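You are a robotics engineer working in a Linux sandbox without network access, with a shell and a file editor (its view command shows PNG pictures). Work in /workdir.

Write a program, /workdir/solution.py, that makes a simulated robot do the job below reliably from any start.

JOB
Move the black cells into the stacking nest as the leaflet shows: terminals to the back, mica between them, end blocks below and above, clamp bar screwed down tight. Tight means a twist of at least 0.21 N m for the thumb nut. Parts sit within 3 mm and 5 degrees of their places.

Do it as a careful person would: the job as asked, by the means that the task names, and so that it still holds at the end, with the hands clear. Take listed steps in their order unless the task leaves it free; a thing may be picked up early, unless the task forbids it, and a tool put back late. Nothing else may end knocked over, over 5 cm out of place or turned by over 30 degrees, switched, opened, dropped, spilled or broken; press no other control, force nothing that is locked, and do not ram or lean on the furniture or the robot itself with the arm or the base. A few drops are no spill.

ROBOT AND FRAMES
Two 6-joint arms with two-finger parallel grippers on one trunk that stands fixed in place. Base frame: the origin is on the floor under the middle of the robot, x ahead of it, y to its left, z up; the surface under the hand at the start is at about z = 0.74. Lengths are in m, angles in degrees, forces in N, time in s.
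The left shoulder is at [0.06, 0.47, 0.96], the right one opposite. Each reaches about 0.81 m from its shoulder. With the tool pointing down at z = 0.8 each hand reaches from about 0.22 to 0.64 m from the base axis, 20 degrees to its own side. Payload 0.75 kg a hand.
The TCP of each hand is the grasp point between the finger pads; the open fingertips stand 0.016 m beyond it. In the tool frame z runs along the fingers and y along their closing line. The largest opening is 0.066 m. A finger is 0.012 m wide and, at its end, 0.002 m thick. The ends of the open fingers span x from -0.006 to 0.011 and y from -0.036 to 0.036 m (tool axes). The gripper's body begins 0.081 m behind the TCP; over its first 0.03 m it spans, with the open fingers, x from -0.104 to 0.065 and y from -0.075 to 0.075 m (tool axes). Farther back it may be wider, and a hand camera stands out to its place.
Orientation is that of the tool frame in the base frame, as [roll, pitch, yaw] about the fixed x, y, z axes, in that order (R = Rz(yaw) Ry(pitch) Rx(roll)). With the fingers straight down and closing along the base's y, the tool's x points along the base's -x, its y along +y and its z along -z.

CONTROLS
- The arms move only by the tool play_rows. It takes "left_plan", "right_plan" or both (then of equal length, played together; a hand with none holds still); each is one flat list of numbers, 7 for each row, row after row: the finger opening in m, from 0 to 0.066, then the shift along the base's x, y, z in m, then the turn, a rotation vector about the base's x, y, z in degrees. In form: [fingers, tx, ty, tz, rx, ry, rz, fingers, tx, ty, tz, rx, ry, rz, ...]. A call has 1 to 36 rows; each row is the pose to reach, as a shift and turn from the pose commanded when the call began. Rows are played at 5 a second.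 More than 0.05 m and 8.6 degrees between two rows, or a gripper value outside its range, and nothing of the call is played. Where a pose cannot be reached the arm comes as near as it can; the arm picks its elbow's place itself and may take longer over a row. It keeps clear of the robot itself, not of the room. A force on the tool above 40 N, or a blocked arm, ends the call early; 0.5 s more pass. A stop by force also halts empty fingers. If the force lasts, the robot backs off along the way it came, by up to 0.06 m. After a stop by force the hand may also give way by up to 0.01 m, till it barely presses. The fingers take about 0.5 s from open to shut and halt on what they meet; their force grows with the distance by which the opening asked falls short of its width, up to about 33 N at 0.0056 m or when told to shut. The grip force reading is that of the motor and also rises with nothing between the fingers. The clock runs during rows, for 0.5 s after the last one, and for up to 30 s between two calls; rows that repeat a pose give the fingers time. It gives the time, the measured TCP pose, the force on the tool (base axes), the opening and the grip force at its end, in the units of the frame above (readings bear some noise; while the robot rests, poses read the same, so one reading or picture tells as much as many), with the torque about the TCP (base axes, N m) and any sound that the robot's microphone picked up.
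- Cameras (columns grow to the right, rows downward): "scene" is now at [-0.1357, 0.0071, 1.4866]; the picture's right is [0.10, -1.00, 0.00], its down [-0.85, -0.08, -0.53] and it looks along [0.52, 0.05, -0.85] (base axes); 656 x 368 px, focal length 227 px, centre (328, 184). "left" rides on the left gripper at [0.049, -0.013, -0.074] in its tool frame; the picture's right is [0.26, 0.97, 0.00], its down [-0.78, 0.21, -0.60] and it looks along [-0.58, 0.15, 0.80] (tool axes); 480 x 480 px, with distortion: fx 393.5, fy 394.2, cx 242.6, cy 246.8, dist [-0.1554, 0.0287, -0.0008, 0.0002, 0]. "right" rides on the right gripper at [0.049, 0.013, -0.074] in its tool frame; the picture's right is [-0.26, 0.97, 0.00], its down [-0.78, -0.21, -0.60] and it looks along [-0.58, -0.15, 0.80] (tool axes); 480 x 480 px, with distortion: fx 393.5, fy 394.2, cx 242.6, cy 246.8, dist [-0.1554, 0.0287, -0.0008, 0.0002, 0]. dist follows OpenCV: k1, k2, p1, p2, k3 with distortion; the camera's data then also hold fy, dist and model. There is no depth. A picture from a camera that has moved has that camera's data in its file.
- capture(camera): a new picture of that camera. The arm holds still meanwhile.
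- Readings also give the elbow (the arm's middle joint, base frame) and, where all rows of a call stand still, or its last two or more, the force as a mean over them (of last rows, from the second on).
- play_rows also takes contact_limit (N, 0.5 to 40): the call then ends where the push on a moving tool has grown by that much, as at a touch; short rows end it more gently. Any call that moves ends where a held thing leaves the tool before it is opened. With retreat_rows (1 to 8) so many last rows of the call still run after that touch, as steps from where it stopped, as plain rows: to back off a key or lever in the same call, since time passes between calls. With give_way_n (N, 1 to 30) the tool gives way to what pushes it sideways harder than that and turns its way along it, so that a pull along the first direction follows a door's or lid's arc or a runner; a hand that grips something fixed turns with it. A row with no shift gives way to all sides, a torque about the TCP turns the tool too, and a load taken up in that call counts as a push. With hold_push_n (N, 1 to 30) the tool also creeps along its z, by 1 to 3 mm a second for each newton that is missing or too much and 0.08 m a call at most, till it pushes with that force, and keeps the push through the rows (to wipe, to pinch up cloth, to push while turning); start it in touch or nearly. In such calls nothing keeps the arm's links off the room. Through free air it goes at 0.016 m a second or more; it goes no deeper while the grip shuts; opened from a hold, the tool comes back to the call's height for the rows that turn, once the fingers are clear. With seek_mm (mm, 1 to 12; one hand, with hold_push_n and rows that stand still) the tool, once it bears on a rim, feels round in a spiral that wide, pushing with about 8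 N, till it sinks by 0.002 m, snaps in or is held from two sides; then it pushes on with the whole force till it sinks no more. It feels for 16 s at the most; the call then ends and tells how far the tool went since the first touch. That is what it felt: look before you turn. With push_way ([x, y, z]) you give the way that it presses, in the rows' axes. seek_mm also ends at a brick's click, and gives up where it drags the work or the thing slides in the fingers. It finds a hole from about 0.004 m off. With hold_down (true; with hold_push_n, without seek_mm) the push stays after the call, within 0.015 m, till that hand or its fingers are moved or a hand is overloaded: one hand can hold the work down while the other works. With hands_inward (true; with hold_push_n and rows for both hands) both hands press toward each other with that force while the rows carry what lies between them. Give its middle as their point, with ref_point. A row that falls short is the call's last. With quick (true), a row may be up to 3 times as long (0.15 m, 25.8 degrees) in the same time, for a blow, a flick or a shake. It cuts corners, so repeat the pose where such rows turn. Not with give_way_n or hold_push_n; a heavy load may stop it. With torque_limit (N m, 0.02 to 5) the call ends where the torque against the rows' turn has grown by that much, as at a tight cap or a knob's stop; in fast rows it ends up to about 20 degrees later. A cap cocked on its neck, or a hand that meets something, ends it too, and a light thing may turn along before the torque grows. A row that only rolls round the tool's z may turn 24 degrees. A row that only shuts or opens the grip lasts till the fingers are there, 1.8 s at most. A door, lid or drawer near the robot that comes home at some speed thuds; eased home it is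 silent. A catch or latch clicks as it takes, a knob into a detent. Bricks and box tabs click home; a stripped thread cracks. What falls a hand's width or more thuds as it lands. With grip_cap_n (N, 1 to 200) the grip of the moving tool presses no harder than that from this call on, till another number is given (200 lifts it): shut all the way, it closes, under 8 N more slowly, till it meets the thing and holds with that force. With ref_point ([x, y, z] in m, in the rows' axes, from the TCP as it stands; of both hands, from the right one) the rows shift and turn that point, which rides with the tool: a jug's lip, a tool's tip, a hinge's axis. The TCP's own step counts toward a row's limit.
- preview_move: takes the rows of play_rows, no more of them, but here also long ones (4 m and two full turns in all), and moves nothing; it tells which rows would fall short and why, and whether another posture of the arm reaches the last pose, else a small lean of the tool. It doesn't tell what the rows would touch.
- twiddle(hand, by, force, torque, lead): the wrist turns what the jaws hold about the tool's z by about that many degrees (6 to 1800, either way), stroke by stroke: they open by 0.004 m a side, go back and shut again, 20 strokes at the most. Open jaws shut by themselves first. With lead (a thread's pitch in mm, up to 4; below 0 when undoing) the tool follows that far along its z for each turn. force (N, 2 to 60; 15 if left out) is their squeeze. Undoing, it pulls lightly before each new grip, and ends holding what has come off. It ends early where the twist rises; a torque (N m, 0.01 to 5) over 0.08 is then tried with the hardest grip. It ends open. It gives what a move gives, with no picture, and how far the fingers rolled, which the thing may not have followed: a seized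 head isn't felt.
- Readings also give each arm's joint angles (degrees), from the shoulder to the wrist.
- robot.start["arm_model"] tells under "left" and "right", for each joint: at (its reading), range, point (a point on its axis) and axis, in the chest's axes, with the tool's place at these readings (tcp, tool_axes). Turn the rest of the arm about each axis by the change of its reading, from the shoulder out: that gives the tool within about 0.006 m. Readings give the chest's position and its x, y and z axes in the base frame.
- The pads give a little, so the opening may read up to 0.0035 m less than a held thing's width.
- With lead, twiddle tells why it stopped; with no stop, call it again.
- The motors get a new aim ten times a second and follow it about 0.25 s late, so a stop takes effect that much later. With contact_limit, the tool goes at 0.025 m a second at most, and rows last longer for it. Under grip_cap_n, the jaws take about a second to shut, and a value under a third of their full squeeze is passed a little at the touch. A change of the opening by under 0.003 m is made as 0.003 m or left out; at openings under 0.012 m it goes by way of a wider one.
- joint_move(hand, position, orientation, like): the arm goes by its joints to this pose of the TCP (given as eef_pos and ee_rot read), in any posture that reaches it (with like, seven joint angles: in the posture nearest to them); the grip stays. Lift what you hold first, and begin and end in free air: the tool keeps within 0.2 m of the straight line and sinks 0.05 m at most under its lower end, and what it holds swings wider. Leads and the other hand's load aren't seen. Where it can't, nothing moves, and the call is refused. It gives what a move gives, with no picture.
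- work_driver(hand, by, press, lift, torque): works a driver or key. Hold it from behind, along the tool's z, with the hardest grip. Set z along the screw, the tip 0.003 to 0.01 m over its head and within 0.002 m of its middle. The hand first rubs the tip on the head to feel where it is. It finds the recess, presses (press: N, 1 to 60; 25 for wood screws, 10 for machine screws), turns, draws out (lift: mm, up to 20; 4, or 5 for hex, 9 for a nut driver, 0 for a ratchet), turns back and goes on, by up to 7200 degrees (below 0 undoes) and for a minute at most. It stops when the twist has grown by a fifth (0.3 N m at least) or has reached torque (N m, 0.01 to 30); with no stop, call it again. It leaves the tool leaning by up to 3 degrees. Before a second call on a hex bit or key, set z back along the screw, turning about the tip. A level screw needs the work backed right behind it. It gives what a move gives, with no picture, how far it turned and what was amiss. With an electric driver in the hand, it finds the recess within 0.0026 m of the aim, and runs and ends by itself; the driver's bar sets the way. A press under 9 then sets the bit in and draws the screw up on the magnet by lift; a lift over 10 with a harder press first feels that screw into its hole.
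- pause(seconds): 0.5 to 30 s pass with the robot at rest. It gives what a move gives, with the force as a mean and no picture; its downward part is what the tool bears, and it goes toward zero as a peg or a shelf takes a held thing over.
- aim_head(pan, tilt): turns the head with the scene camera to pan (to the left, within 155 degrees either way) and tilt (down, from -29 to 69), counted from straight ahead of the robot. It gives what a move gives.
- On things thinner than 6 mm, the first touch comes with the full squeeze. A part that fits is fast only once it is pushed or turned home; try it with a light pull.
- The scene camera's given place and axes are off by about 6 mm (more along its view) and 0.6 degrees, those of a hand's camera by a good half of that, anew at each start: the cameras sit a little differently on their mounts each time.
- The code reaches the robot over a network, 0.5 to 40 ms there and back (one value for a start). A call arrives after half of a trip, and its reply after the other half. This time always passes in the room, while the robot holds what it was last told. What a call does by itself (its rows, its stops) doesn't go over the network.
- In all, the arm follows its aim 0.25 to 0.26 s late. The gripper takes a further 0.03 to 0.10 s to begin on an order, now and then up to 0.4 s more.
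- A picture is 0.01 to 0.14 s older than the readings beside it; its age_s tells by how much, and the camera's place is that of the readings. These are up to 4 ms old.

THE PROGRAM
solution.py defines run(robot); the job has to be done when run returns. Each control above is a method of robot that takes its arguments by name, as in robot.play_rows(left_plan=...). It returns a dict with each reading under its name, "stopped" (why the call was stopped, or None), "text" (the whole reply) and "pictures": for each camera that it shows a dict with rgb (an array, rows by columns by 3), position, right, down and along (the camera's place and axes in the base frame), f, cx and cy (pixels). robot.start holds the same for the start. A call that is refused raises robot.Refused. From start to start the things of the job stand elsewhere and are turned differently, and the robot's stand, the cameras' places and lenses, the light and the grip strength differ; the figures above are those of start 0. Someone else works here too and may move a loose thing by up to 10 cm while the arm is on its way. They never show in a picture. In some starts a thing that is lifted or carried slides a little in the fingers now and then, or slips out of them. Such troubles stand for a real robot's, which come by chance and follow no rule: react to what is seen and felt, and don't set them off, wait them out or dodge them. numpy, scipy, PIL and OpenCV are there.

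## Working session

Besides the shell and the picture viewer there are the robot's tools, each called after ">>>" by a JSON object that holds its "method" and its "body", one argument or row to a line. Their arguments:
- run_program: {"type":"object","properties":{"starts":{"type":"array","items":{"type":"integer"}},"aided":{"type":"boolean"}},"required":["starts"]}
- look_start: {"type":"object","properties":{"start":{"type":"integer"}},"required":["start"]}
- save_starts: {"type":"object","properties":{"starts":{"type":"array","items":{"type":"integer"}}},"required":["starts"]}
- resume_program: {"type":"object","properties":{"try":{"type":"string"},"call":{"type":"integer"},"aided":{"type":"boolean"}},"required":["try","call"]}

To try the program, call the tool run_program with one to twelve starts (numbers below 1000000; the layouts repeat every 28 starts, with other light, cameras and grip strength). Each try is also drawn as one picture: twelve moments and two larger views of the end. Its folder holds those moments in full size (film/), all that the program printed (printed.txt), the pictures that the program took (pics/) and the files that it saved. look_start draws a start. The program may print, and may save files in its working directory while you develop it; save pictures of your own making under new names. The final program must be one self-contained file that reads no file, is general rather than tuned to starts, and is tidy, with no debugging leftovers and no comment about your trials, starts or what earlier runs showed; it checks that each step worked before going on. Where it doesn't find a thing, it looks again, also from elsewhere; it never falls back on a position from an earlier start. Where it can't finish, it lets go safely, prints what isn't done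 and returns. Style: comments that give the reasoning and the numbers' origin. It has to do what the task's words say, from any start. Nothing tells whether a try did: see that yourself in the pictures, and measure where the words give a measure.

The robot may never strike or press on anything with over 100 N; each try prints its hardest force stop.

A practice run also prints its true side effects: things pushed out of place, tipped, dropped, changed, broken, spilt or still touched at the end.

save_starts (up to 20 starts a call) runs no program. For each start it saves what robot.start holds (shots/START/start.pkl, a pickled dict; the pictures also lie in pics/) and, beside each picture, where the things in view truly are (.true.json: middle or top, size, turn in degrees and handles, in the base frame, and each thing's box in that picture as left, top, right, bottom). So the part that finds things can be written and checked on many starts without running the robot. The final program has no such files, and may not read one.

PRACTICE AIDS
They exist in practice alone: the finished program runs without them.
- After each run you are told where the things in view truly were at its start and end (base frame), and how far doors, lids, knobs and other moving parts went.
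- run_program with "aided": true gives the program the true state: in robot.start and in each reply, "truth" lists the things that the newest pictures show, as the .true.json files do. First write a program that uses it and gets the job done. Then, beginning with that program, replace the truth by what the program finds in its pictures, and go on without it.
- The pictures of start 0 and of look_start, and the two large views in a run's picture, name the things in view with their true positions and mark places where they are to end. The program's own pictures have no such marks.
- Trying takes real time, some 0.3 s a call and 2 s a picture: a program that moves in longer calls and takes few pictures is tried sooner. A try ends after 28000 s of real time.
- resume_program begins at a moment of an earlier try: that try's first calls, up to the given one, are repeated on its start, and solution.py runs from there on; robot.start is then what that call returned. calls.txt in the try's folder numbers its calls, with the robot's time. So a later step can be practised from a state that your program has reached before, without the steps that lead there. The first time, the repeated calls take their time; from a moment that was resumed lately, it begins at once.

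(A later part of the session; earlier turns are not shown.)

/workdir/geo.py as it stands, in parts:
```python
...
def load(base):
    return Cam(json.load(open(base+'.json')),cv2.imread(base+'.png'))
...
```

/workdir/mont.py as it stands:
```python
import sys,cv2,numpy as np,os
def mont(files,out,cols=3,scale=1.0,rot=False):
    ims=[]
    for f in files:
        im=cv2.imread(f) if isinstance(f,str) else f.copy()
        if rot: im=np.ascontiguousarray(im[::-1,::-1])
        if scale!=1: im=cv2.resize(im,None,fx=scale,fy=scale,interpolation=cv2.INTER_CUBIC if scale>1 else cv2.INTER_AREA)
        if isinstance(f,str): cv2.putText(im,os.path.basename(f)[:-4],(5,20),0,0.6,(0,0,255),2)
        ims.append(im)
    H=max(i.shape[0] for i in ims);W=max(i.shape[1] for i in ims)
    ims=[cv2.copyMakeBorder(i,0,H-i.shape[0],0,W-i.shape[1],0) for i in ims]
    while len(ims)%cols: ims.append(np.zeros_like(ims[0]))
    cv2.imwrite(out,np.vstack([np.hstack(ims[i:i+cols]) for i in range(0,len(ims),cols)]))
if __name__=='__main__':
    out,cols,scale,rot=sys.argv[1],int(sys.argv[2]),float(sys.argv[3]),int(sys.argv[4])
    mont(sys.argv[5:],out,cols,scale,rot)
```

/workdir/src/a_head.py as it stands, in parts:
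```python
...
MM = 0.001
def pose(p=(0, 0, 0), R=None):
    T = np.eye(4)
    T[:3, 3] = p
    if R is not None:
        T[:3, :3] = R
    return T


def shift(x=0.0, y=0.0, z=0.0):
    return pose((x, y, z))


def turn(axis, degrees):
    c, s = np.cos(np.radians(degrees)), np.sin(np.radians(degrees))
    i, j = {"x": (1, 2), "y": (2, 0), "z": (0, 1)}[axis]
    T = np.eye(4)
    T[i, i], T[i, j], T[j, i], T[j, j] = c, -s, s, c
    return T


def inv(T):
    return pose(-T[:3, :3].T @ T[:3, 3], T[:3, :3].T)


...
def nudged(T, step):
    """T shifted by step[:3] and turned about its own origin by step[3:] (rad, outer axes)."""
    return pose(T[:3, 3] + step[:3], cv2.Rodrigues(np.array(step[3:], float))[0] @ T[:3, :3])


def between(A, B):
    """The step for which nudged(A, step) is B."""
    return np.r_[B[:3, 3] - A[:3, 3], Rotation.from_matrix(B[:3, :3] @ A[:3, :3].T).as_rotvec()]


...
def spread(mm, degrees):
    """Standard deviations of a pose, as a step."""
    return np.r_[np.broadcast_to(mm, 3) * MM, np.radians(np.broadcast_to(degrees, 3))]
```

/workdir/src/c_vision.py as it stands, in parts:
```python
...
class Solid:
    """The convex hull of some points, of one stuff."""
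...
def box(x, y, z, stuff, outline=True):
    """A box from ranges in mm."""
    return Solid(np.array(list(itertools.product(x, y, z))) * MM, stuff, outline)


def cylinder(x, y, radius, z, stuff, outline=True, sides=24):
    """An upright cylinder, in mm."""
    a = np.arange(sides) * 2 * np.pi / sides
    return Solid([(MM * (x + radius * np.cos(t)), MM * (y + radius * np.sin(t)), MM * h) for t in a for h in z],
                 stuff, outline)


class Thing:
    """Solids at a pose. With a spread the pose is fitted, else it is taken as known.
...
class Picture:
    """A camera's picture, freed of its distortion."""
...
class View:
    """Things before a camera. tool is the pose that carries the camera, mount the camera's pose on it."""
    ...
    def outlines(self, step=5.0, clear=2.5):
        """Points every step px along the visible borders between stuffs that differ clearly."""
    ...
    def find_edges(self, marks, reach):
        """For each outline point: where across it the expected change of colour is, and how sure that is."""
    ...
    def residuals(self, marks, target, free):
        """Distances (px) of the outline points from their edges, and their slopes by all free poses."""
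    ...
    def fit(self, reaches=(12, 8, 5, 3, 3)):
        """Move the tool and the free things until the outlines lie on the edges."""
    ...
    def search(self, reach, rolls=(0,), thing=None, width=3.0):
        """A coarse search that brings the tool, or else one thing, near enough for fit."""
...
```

View /workdir/tmp/a.png

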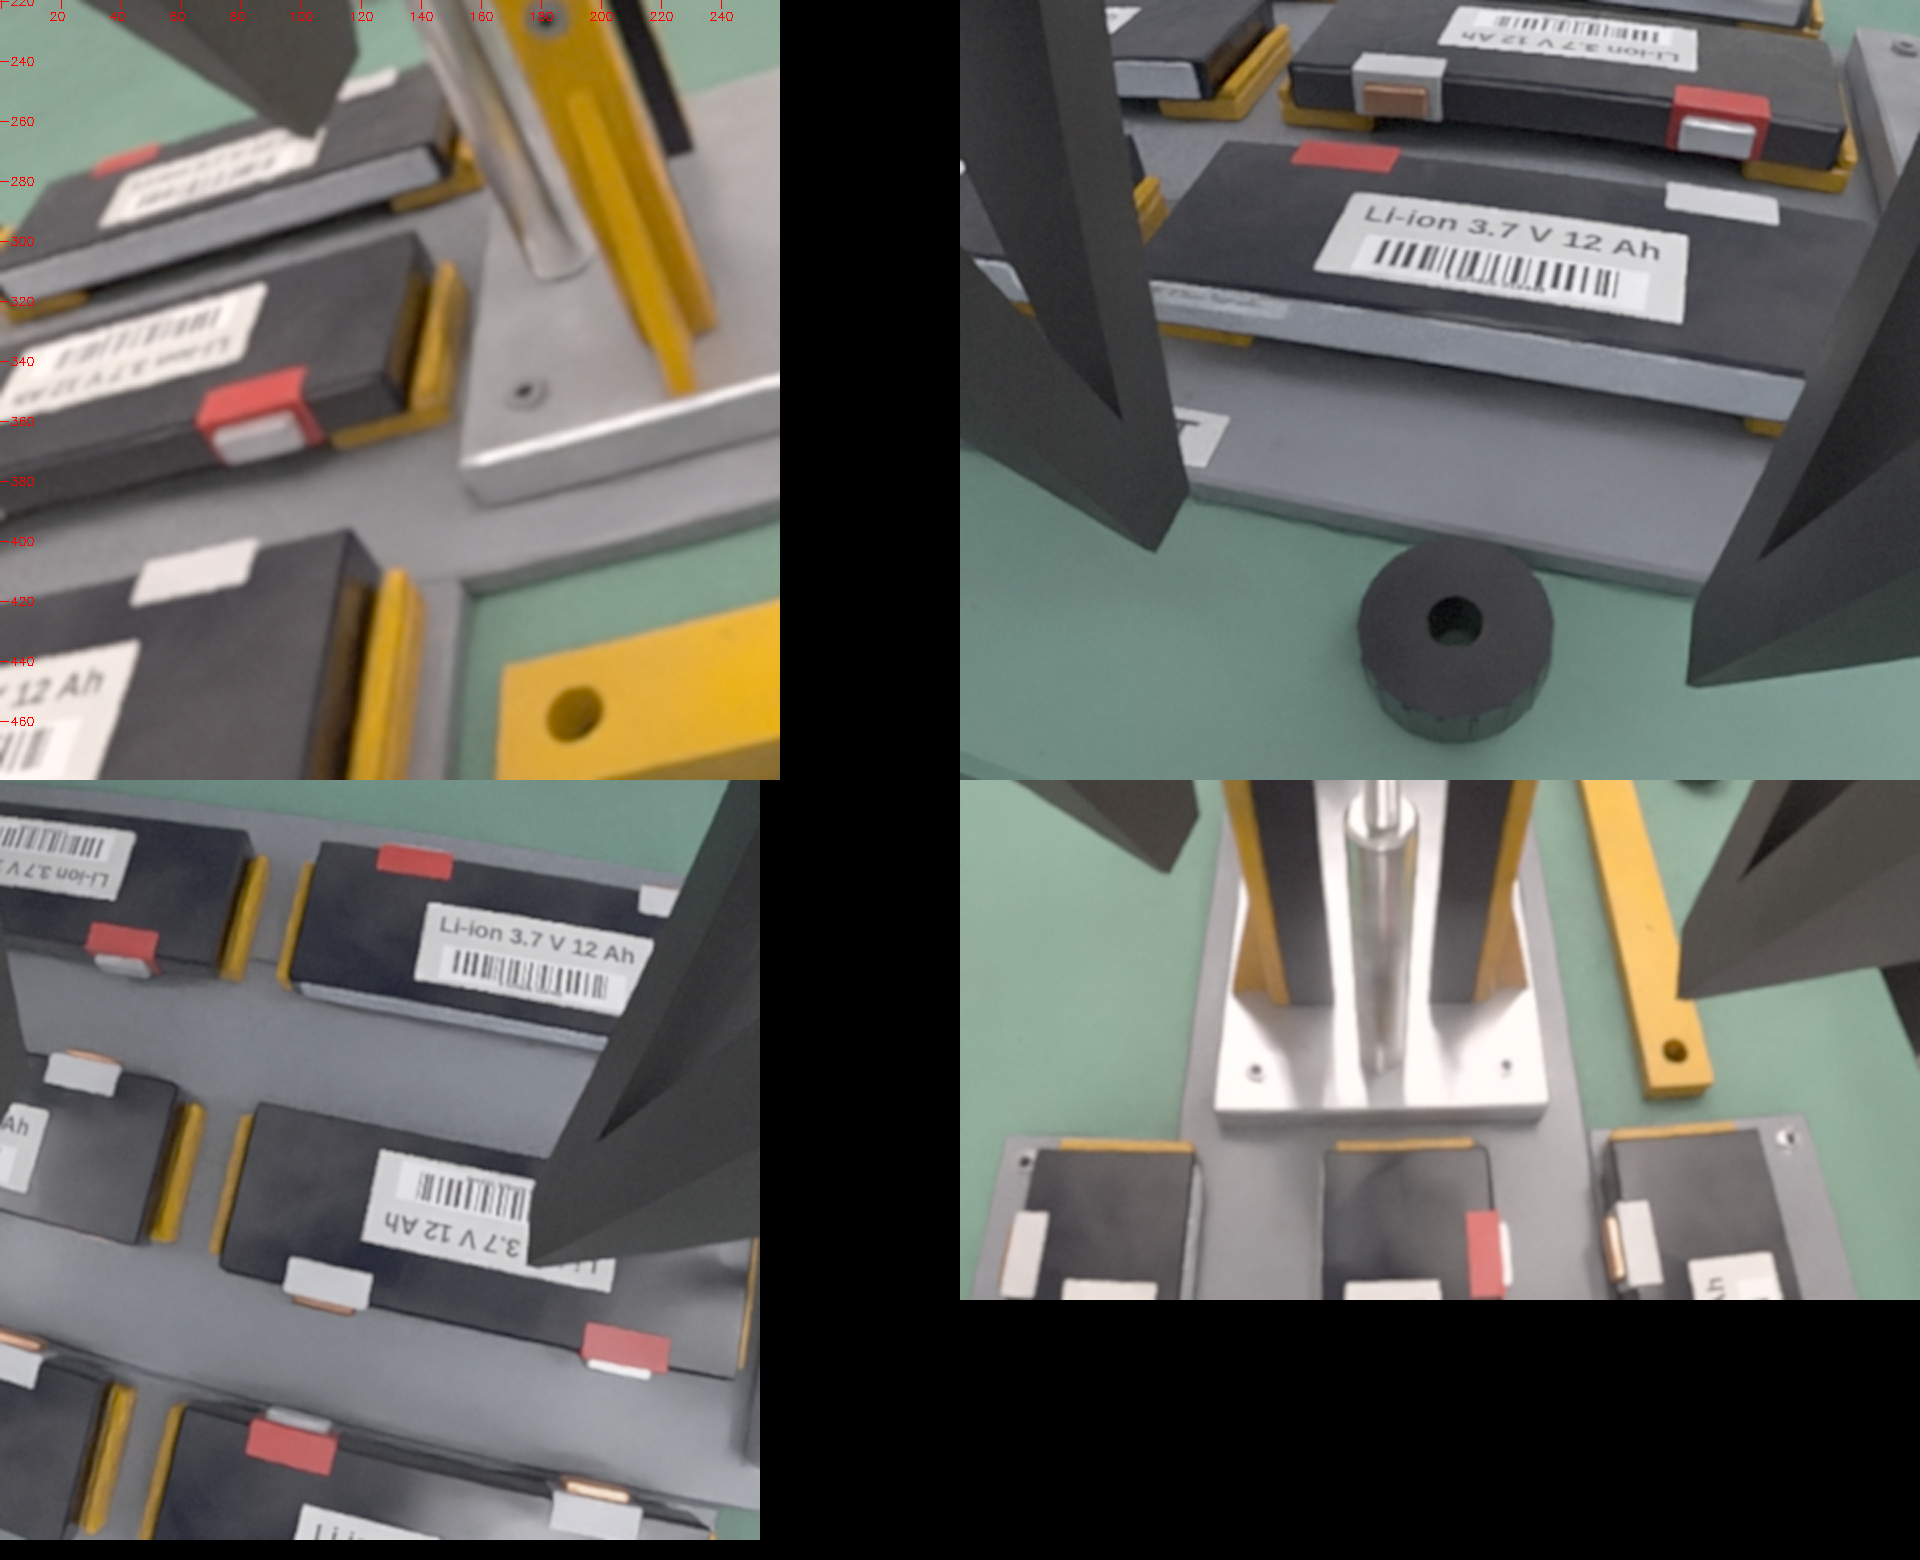

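```bash
cd /workdir; cat > dev.py <<'EOF'
import pickle,json,sys,time
exec(open('/workdir/src/a_head.py').read())
exec(open('/workdir/src/c_vision.py').read())
from mont import mont
def toolpose(r,h): return pose(r[h+'_eef_pos'],Rotation.from_euler('xyz',r[h+'_ee_rot'],degrees=True).as_matrix())
def mount0(h):
    s=-1 if h=='left' else 1
    M=np.array([[-0.256*s,0.967,0],[0,0,0],[-0.577,-0.153*s,0.802]]); M[1]=np.cross(M[2],M[0]); u,_,vt=np.linalg.svd(M.T)
    return pose([0.0486,0.013*s,-0.074],u@vt)
def overlay(v,sc=1.5,gamma=0.7):
    im=(255*(np.clip(v.picture.rgb[:,:,::-1],0,255)/255)**gamma).astype(np.uint8)
    im=cv2.resize(im,None,fx=sc,fy=sc,interpolation=cv2.INTER_CUBIC)
    m=v.outlines(step=3.0)
    if len(m['uv']):
        tg,sure=v.find_edges(m,3); ok=(np.linalg.norm(tg-m['uv'],axis=1)<1.5)&(sure>0.3)
        for p,o in zip((m['uv']+.5)*sc-.5,ok): cv2.circle(im,(int(p[0]*16),int(p[1]*16)),12,(255,0,0) if o else (255,0,255),-1,cv2.LINE_AA,4)
    return np.ascontiguousarray(im[::-1,::-1]) if v.picture.size[0]==v.picture.size[1] else im
EOF
cat > geofit.py <<'EOF'
from dev import *
P0=dict(nx=473.,subx=60,suby=-125,feedx=128,feedy0=124,feedy1=465,subz=6,basex=50,basey=118,basez=18,
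 gin=27.,gout=31,gy0=57,gy1=75,ez=79,ex0=14,ex1=27,gtop=132,gtap=122,gflat=1,px=37,py0=57,py1=76,ptop=128,gusx=48,gusz=60,gusy0=64,gusy1=69,
 sy=98,sr=8,sz=136,tr=4,tz=165,
 padx=22,pady0=50,pady1=79,stopy=75,stopz=22,padz=16,
 lx0=-17,lx1=15,ly=32,tx0=17,tx1=27,ty0=36,ty1=58,hole=98,hr=4.5,
 r1=-162,r2=-258,r3=-337,r4=-433,rw=4,rx0=-170,rx1=160,tabx=-215,
 fx0=0.,fx1=10.,fz=16.,ft=1.5,fbz=-42.,fbx0=-26.,fbx1=23.,fbt=21.,fin=0.)
def fixture(p):
    g=type('o',(),p); S=[]
    S.append(box((g.tabx,210),(-800,520),(-30,0),'green'))
    S.append(box((-g.subx,g.subx),(g.suby,g.feedy0+1),(0,g.subz),'grey'))
    S.append(box((-g.feedx,g.feedx),(g.feedy0,g.feedy1),(0,g.subz),'grey'))
    S.append(box((-g.basex,g.basex),(-g.basey,g.basey),(g.subz,g.basez),'metal'))
    for sy in(-1,1):
        for sx in(-1,1):
            def so(pts,st): return Solid(np.array(pts)*(sx,sy,1)*MM,st)
            S.append(so([(x,y,z) for y in(g.gy0,g.gy1) for x,z in[(g.gin,g.basez),(g.gout,g.basez),(g.gout,g.gtop),(g.gout-g.gflat,g.gtop),(g.gin,g.gtap)]],'black'))
            t=g.gout-g.gin
            S.append(so([(x,y,z) for x in(g.ex0,g.ex1) for y,z in[(g.ez-t,g.basez),(g.ez,g.basez),(g.ez,g.gtop),(g.ez-g.gflat,g.gtop),(g.ez-t,g.gtap)]],'black'))
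            S.append(so([(x,y,z) for x in(g.gout,g.px) for y in(g.py0,g.py1) for z in(g.basez,g.ptop)],'orange'))
            S.append(so([(x,y,z) for y in(g.gusy0,g.gusy1) for x,z in[(g.px,g.basez),(g.gusx,g.basez),(g.px,g.gusz)]],'orange'))
        S.append(cylinder(0,sy*g.sy,g.sr,(g.basez,g.sz),'metal'))
        S.append(cylinder(0,sy*g.sy,g.tr,(g.sz,g.tz),'metal'))
    for x in(-90,0,90):
        for y in(207,380):
            for s in(-1,1):
                S.append(box((x-g.padx,x+g.padx),(y+s*g.pady0,y+s*g.pady1),(g.subz,g.padz),'orange'))
                S.append(box((x-g.padx,x+g.padx),(y+s*g.stopy,y+s*g.pady1),(g.padz,g.stopz),'orange'))
    for y in(g.r1,g.r2,g.r3,g.r4): S.append(box((g.rx0,g.rx1),(y-g.rw,y+g.rw),(0,10),'metal'))
    return S
def shapes(p):
    g=type('o',(),p)
    return {'black cell':[box((-26,26),(-74,74),(-7,7),'black'),box((g.lx0,g.lx1),(-g.ly,g.ly),(6,7.1),'white'),box((g.tx0,g.tx1),(g.ty0,g.ty1),(-7,7.1),'red'),box((g.tx0,g.tx1),(-g.ty1,-g.ty0),(-7,7.1),'white'),box((-26.2,-25),(-72,72),(-5.5,5.5),'grey')],
     'mica strip':[box((-26,26),(-74,74),(-1.25,1.25),'tan')],'end block':[box((-26,26),(-74,74),(-6,6),'metal')],
     'clamp bar':[box((-12,12),(-110,110),(-6,6),'orange')]+[cylinder(0,s*g.hole,g.hr,(5,6.05),'black',sides=12) for s in(-1,1)],
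     'thumb nut':[cylinder(0,0,15,(-9,9),'black')]}
def fingers(p,op):
    g=type('o',(),p);S=[]
    for s in(-1,1):
        h=op*500
        S.append(Solid(np.array([(x,s*(h+y),g.fz) for x in(g.fx0,g.fx1) for y in(0,g.ft)]+[(x,s*(h+y),g.fbz) for x in(g.fbx0,g.fbx1) for y in(g.fin,g.fbt)])*MM,'finger'))
        S.append(box((-30,32),(s*h,s*(h+24)),(-62,g.fbz+8),'unknown',False))
    return S
def partpose(t):
    T=pose(t['centre'])@turn('z',t['yaw']+90)
    if t['name']=='black cell': T=T@shift(x=-0.002)
    if t['name']=='mica strip': T[2,3]=0.75125
    return T
def build(p,V):
    F=fixture(p);Sh=shapes(p)
    for v in V:
        v.things[0].solids=F; v.things[0].T=shift(p['nx']*MM+v.off[0],v.off[1],0.74)
        v.things[1].solids=fingers(p,v.op)
        for th in v.things[2:]: th.solids=Sh[th.name]
def views(run,start,off,idx,old=False):
    L=pickle.load(open(f'runs/{run}/log.pkl','rb'));V=[]
    T=json.load(open(f'shots/{start}/pics/000_scene.true.json'))['things']
    for i in idx:
        l=L[i]
        if old: l=dict(c=l[0],pic=l[1]['pictures'][l[0]],r=l[2])
        pic=Picture(l['pic']);m=mount0(l['c'])
        th=[Thing([],np.eye(4)),Thing([],np.eye(4),spread(3,0.3),True)]
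        for t in T:
            if t['tilt']>2: continue
            a=Thing([],partpose(t),spread([.4,.4,.1],[.05,.05,.4]));a.name=t['name'];th.append(a)
        v=View(pic,th,pic.T@inv(m),m,spread(8,4));v.off=off;v.op=l['r'][l['c']+'_opening'];v.hand=l['c'];v.r=l['r'];v.name=f'{run}:{i}';V.append(v)
    return V
if __name__=='__main__':
    V=views('005_start13',13,(-0.05,0.10),range(0,17))+views('004_start0',0,(0,0.05),[5,6,7,8,9,10,11,12,14,15,16],True)
    build(P0,V)
    for v in V:
        t=time.time()
        m=v.search(60,(-6,-3,0,3,6),width=5);m2=v.search(15,(-1.5,0,1.5));t1=time.time()
        v.search(21,thing=v.things[1]);v.fit((16,12,8,6))
        print(v.name,round(m,2),round(m2,2),np.round(between(v.expected,v.tool)/spread(1,1),1),v.on_edge.mean().round(2),round(t1-t,1),round(time.time()-t1,1))
    pickle.dump([(v.tool,[t.T for t in v.things]) for v in V],open('tmp/poses.pkl','wb'))
    mont([overlay(V[i],1.2) for i in(0,3,6,9,11,13,15,19,22)],'tmp/a.png',3)
EOF
python3 geofit.py
```

```text
005_start13:0 0.38 0.32 [-5.5 -5.  -7.8  1.5  4.  -1.7] 0.41 0.1 0.1
005_start13:1 0.37 0.33 [-5.6 -3.7 -6.6  1.2  3.9 -1.7] 0.41 0.1 0.1
005_start13:2 0.37 0.33 [-5.7 -3.2 -6.1  1.1  3.9 -1.7] 0.4 0.1 0.1
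005_start13:3 0.39 0.35 [-5.  -0.8 -4.1  0.5  4.1 -1.7] 0.42 0.1 0.1
005_start13:4 0.4 0.35 [-5.5 -2.8 -6.   1.   3.9 -1.7] 0.42 0.1 0.1
005_start13:5 0.39 0.35 [ -1.1  -8.9 -10.8   2.3   4.9  -1.6] 0.44 0.1 0.1
005_start13:6 0.29 0.25 [-2.6  6.3 -4.6  0.5  1.  -1. ] 0.34 0.1 0.1
005_start13:7 0.27 0.22 [-3.1 -0.4 10.3 -1.3  1.6 -3.3] 0.34 0.1 0.1
005_start13:8 0.27 0.24 [-8.5  8.2  0.7  0.4  3.  -1.6] 0.33 0.1 0.1
005_start13:9 0.3 0.3 [ 4.8 11.4 -5.1  1.6  4.7 -0.1] 0.44 0.1 0.1
005_start13:10 0.27 0.22 [ 7.4 11.  -0.4  4.1  4.4  3.1] 0.38 0.1 0.2
005_start13:11 0.34 0.27 [-3.6  9.8 -1.3  0.5  4.  -0.5] 0.38 0.1 0.2
005_start13:12 0.32 0.26 [ 2.3 10.1  1.8  0.7  5.1 -1.1] 0.46 0.1 0.1
005_start13:13 0.29 0.23 [-9.9  4.5 -3.8 -0.8  1.9 -1.2] 0.31 0.1 0.1
005_start13:14 0.28 0.27 [-9.7 11.9 -2.1 -0.1  2.5 -0.5] 0.36 0.1 0.1
005_start13:15 0.28 0.22 [-8.9  1.1 -4.7  0.8 -1.5 -1.7] 0.3 0.1 0.2
005_start13:16 0.28 0.23 [-5.1  2.7  4.9 -0.4 -0.9 -2.8] 0.32 0.1 0.2
004_start0:5 0.31 0.27 [ 4.2 -0.8 -1.   2.7  0.7 -0. ] 0.47 0.1 0.2
004_start0:6 0.3 0.26 [-7.8  4.8 -7.8  1.8 -0.6  0.9] 0.42 0.1 0.1
004_start0:7 0.26 0.23 [-9.7  4.4 -8.3  1.1 -1.4  0.8] 0.42 0.1 0.2
004_start0:8 0.28 0.21 [-7.2 -1.4 -8.   1.2 -1.2 -0.5] 0.28 0.1 0.2
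004_start0:9 0.2 0.19 [-4.6  6.1 -3.7  1.5 -2.2 -0.7] 0.3 0.1 0.2
004_start0:10 0.36 0.27 [ 2.   5.9 -1.4 -0.2  2.1 -0.4] 0.41 0.1 0.1
004_start0:11 0.21 0.19 [ 3.   2.4 -5.3  1.3  0.9 -0.5] 0.37 0.1 0.1
004_start0:12 0.16 0.15 [-1.9  0.2  3.1  1.2  3.1 -1.1] 0.35 0.1 0.1
004_start0:14 0.28 0.34 [-6.1 -6.2 -6.9 -2.6 -3.1  7.3] 0.37 0.1 0.1
004_start0:15 0.27 0.27 [ 1.3 -3.1 -0.9 -3.2 -0.9  7.8] 0.52 0.1 0.1
004_start0:16 0.27 0.26 [-11.9  -4.6  -3.6  -3.8  -2.5   5.3] 0.35 0.1 0.2
```

View /workdir/tmp/a.png

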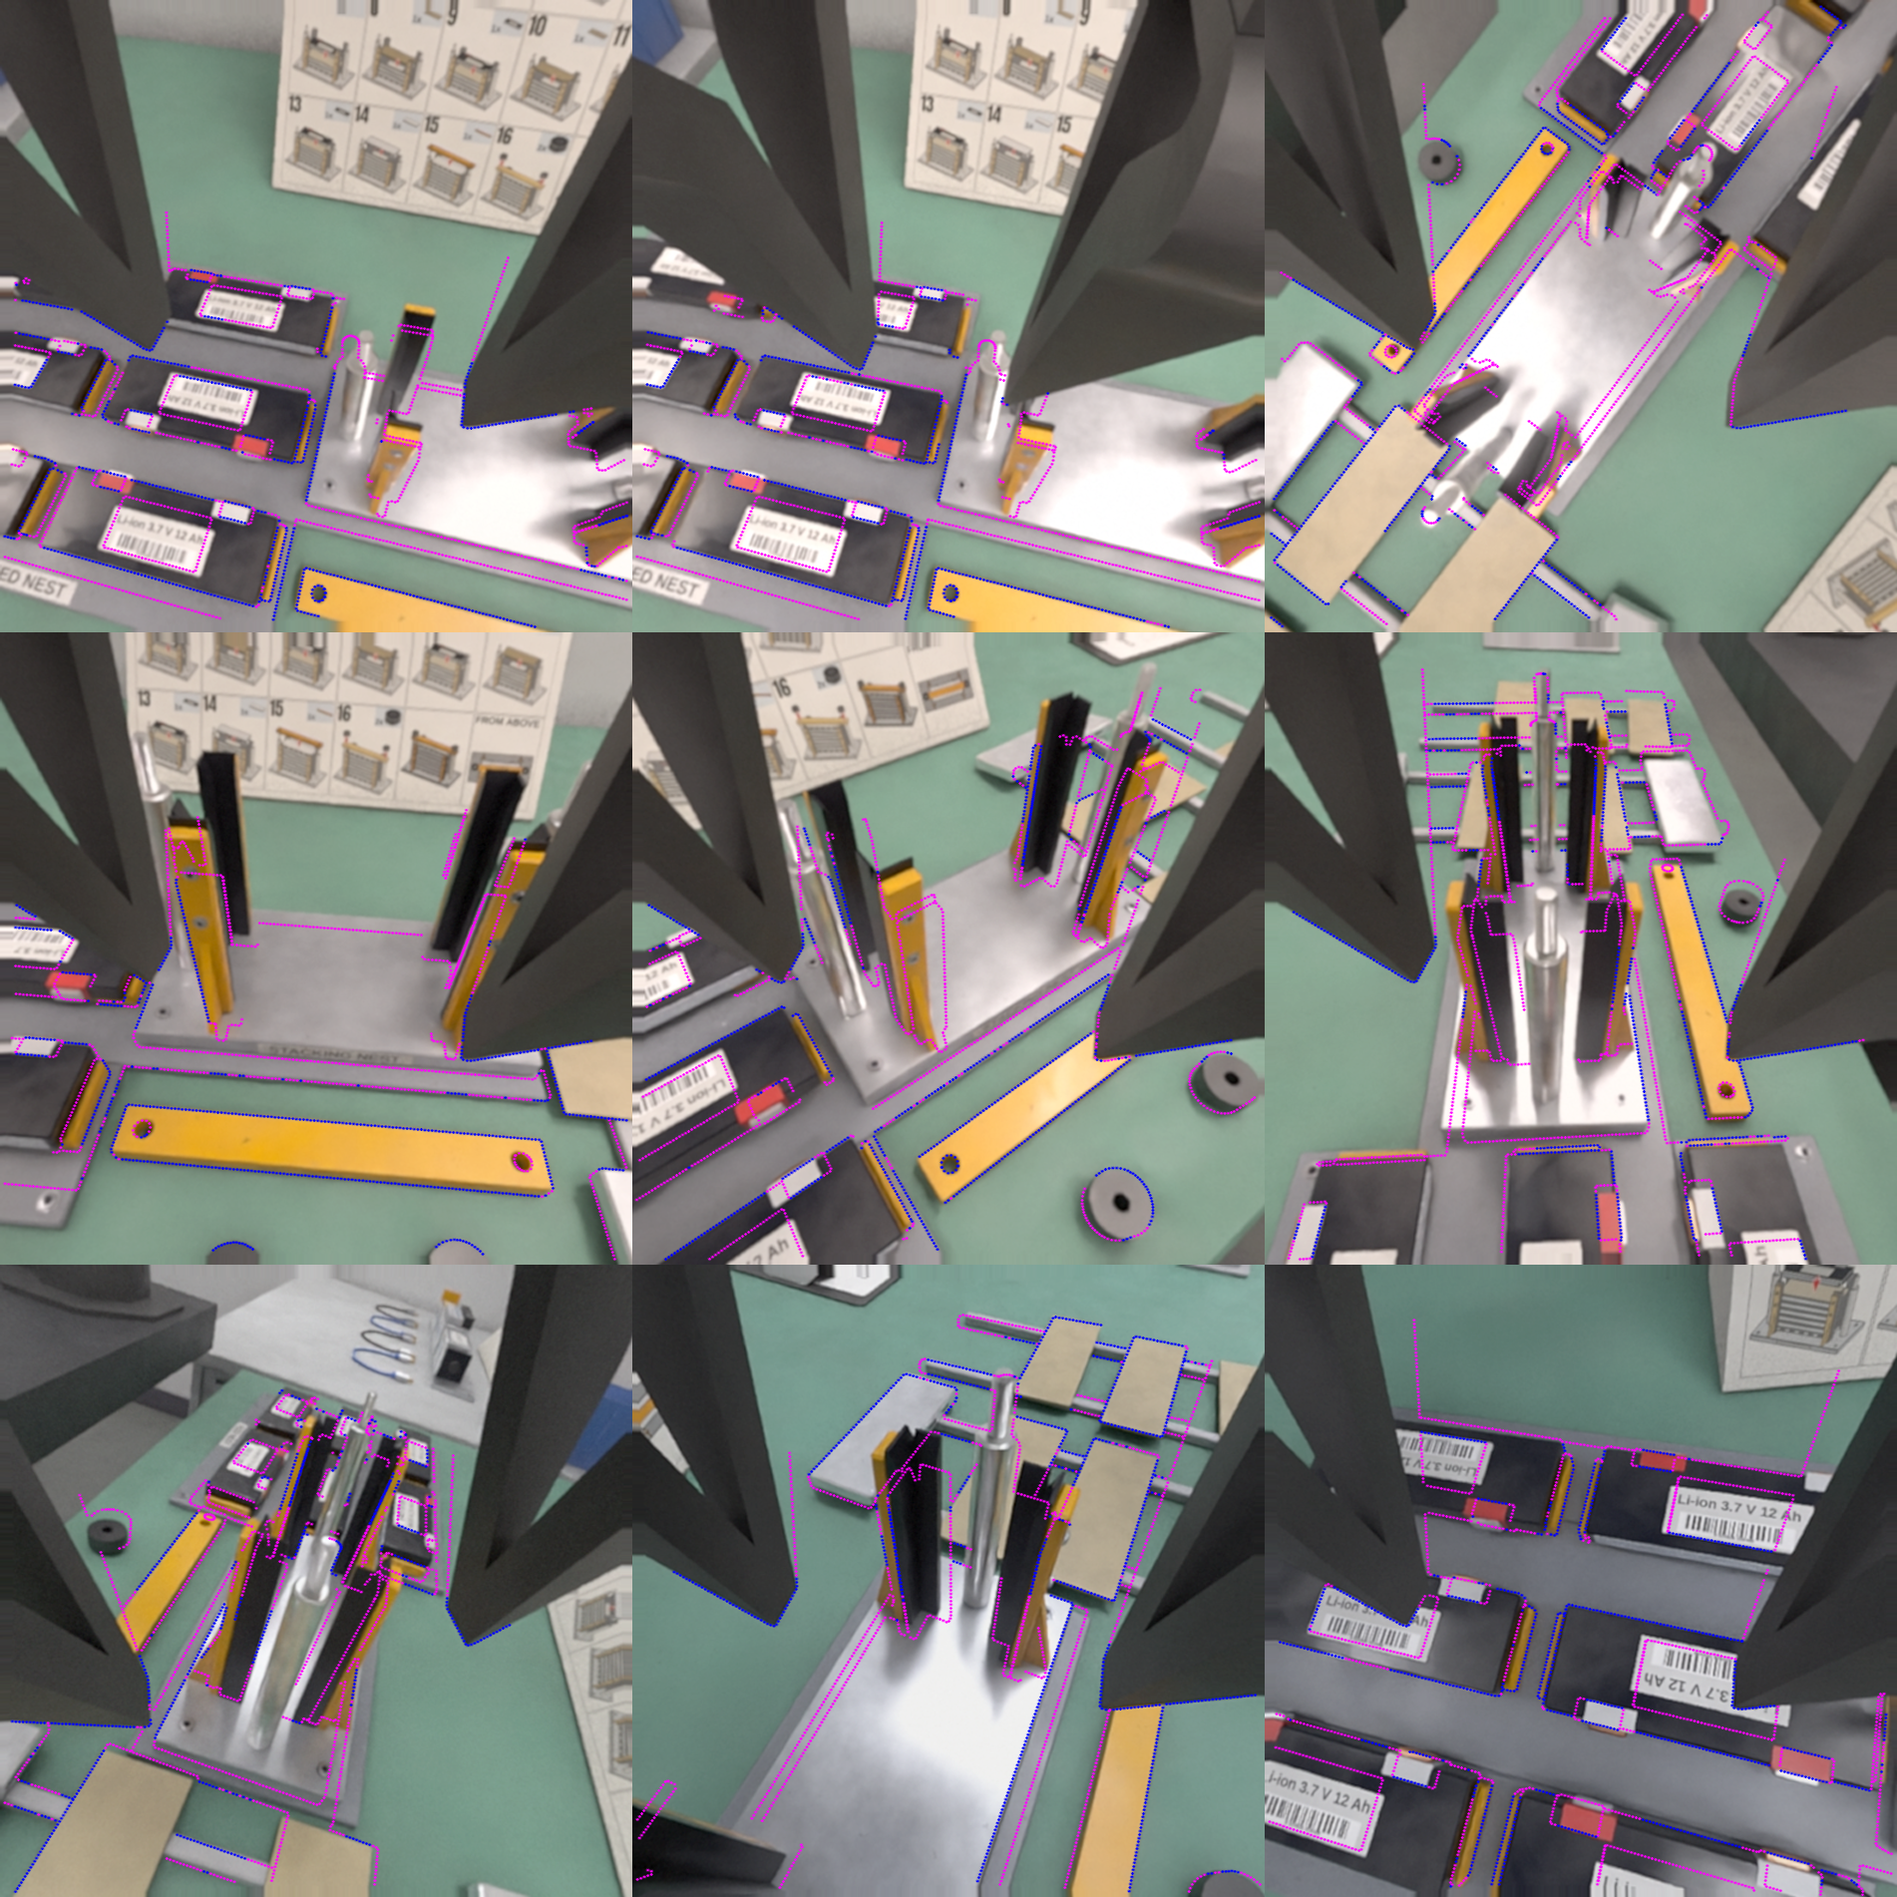

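```bash
cd /workdir; cat > geofit2.py <<'EOF'
from geofit import *
def jointfit(V,p,keys,reaches,skip=(1,),prior=6.0):
    p=dict(p);pstart=dict(p)
    for reach in reaches:
        build(p,V); rows=[];data=[]
        for v in V:
            m=v.outlines(step=4.0); tg,sure=v.find_edges(m,reach)
            sure=sure*~np.isin(m['thing'],skip)
            ab=np.zeros((len(tg),2),int);tt=np.zeros(len(tg))
            for i,(n,(k,e)) in enumerate(zip(m['thing'],m['edge'])):
                so=v.things[n].solids[k];a,b=so.edges[e,:2];ab[i]=a,b;d=so.points[b]-so.points[a];tt[i]=(m['local'][i]-so.points[a])@d/(d@d)
            data.append((m,tg,sure,ab,tt))
        def local(v,d):
            m,tg,sure,ab,tt=d
            pts=np.concatenate([s.points for t in v.things for s in t.solids]);st={};c=0
            offs=[]
            for t in v.things:
                o=[]
                for s in t.solids: o.append(c);c+=len(s.points)
                offs.append(o)
            if 'base' not in m: m['base']=np.array([offs[n][k] for n,k in zip(m['thing'],m['edge'][:,0])])
            return pts[m['base']+ab[:,0]]*(1-tt[:,None])+pts[m['base']+ab[:,1]]*tt[:,None]
        def res(v,d):
            m=dict(d[0]);m['local']=local(v,d);return v.residuals(m,d[1],[])
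        R0=[res(v,d) for v,d in zip(V,data)]
        JP=[np.zeros((len(r[0]),len(keys))) for r in R0]
        for j,k in enumerate(keys):
            q=dict(p);q[k]+=0.05;build(q,V)
            for i,(v,d) in enumerate(zip(V,data)): JP[i][:,j]=(res(v,d)[0]-R0[i][0])/0.05
        n=len(keys);x=np.zeros(n+6*len(V))
        for sc in(0.7*reach,0.5*reach,0.35*reach,0.3*reach):
            H=np.zeros((len(x),len(x)));g=np.zeros(len(x))
            for i,(r,J) in enumerate(R0):
                ix=np.r_[np.arange(n),n+6*i+np.arange(6)];JJ=np.c_[JP[i],J[:,:6]];rr=r+JJ@x[ix]
                w=data[i][2]/(1+(rr/sc)**2)**2/2.25
                H[np.ix_(ix,ix)]+=JJ.T@(w[:,None]*JJ);g[ix]+=JJ.T@(w*r)
            H[np.arange(n),np.arange(n)]+=1/prior**2;g[:n]+=np.array([p[k]-pstart[k] for k in keys])/prior**2
            H[np.arange(n,len(x)),np.arange(n,len(x))]+=1e3
            x=-np.linalg.solve(H,g)
        for j,k in enumerate(keys): p[k]+=x[j]
        for i,v in enumerate(V): v.tool=nudged(v.tool,x[n+6*i:n+6*i+6])
        sd=np.sqrt(np.diag(np.linalg.inv(H)))[:n]
        print(reach,np.mean(np.concatenate([(abs(r[0])<1.5)[d[2]>0] for r,d in zip(R0,data)])).round(3),flush=True)
    build(p,V)
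    print(', '.join(f'{k}={p[k]:.1f}({s:.1f})' for k,s in zip(keys,sd)))
    return p
if __name__=='__main__':
    V=views('005_start13',13,(-0.05,0.10),[0]+list(range(6,17)))+views('004_start0',0,(0,0.05),[5,6,7,8,9,10,11,12,14,15,16],True)
    p=dict(P0,gtop=146,gtap=136,ptop=141,feedx=142,basex=55,subx=65,lx0=-21,lx1=13,ly=35,ty0=33,ty1=53,fbx0=-20,gy0=60,py0=60,gin=28,gout=33,px=39,gusx=52,ex0=16,sz=139,tz=168)
    build(p,V)
    for v in V:
        for t in v.things[2:]: t.sd=None
        v.search(60,(-6,-3,0,3,6),width=5);v.search(15,(-1.5,0,1.5));v.search(21,thing=v.things[1]);v.fit((16,12,8,6))
    keys=[k for k in p if k[0]!='f' or k.startswith('feed')]
    keys=[k for k in keys if k not in('gflat','padz')]
    p=jointfit(V,p,keys,[14,12,10,8,8,6,6,5,4,4,3,3])
    pickle.dump((p,[(v.tool,v.things[1].T) for v in V]),open('tmp/poses.pkl','wb'))
    mont([overlay(V[i],1.2) for i in(0,1,4,6,8,9,10,14,17)],'tmp/a.png',3)
EOF
time python3 geofit2.py
```

```text
14 0.397
12 0.798
10 0.853
8 0.862
8 0.861
6 0.87
6 0.869
5 0.875
4 0.877
4 0.873
3 0.88
3 0.877
nx=480.1(0.0), subx=68.9(0.0), suby=-120.9(0.1), feedx=151.9(0.1), feedy0=122.8(0.1), feedy1=462.2(1.2), subz=8.6(0.1), basex=55.0(0.0), basey=117.1(0.1), basez=22.3(0.1), gin=27.0(0.1), gout=32.2(0.0), gy0=63.4(0.1), gy1=79.6(0.1), ez=79.8(0.1), ex0=16.4(0.0), ex1=26.5(0.2), gtop=150.9(0.1), gtap=144.2(0.4), px=38.3(0.0), py0=63.5(0.1), py1=79.3(0.1), ptop=147.0(0.1), gusx=53.8(0.2), gusz=84.3(0.7), gusy0=69.0(0.2), gusy1=73.9(0.1), sy=96.8(0.1), sr=8.5(0.1), sz=144.2(0.2), tr=3.7(0.1), tz=171.0(0.2), padx=28.8(0.1), pady0=52.7(0.3), pady1=79.5(0.1), stopy=75.9(0.3), stopz=20.0(0.3), lx0=-18.4(0.0), lx1=8.3(0.0), ly=35.3(0.0), tx0=17.0(0.1), tx1=26.9(0.1), ty0=30.1(0.1), ty1=54.1(0.1), hole=96.8(0.2), hr=4.5(0.1),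 r1=-159.9(0.1), r2=-259.5(0.1), r3=-334.3(0.3), r4=-434.4(0.5), rw=4.4(0.1), rx0=-169.1(0.6), rx1=144.7(0.7), tabx=-215.0(6.0)
real	0m51.709s
user	0m53.362s
sys	0m0.364s
```

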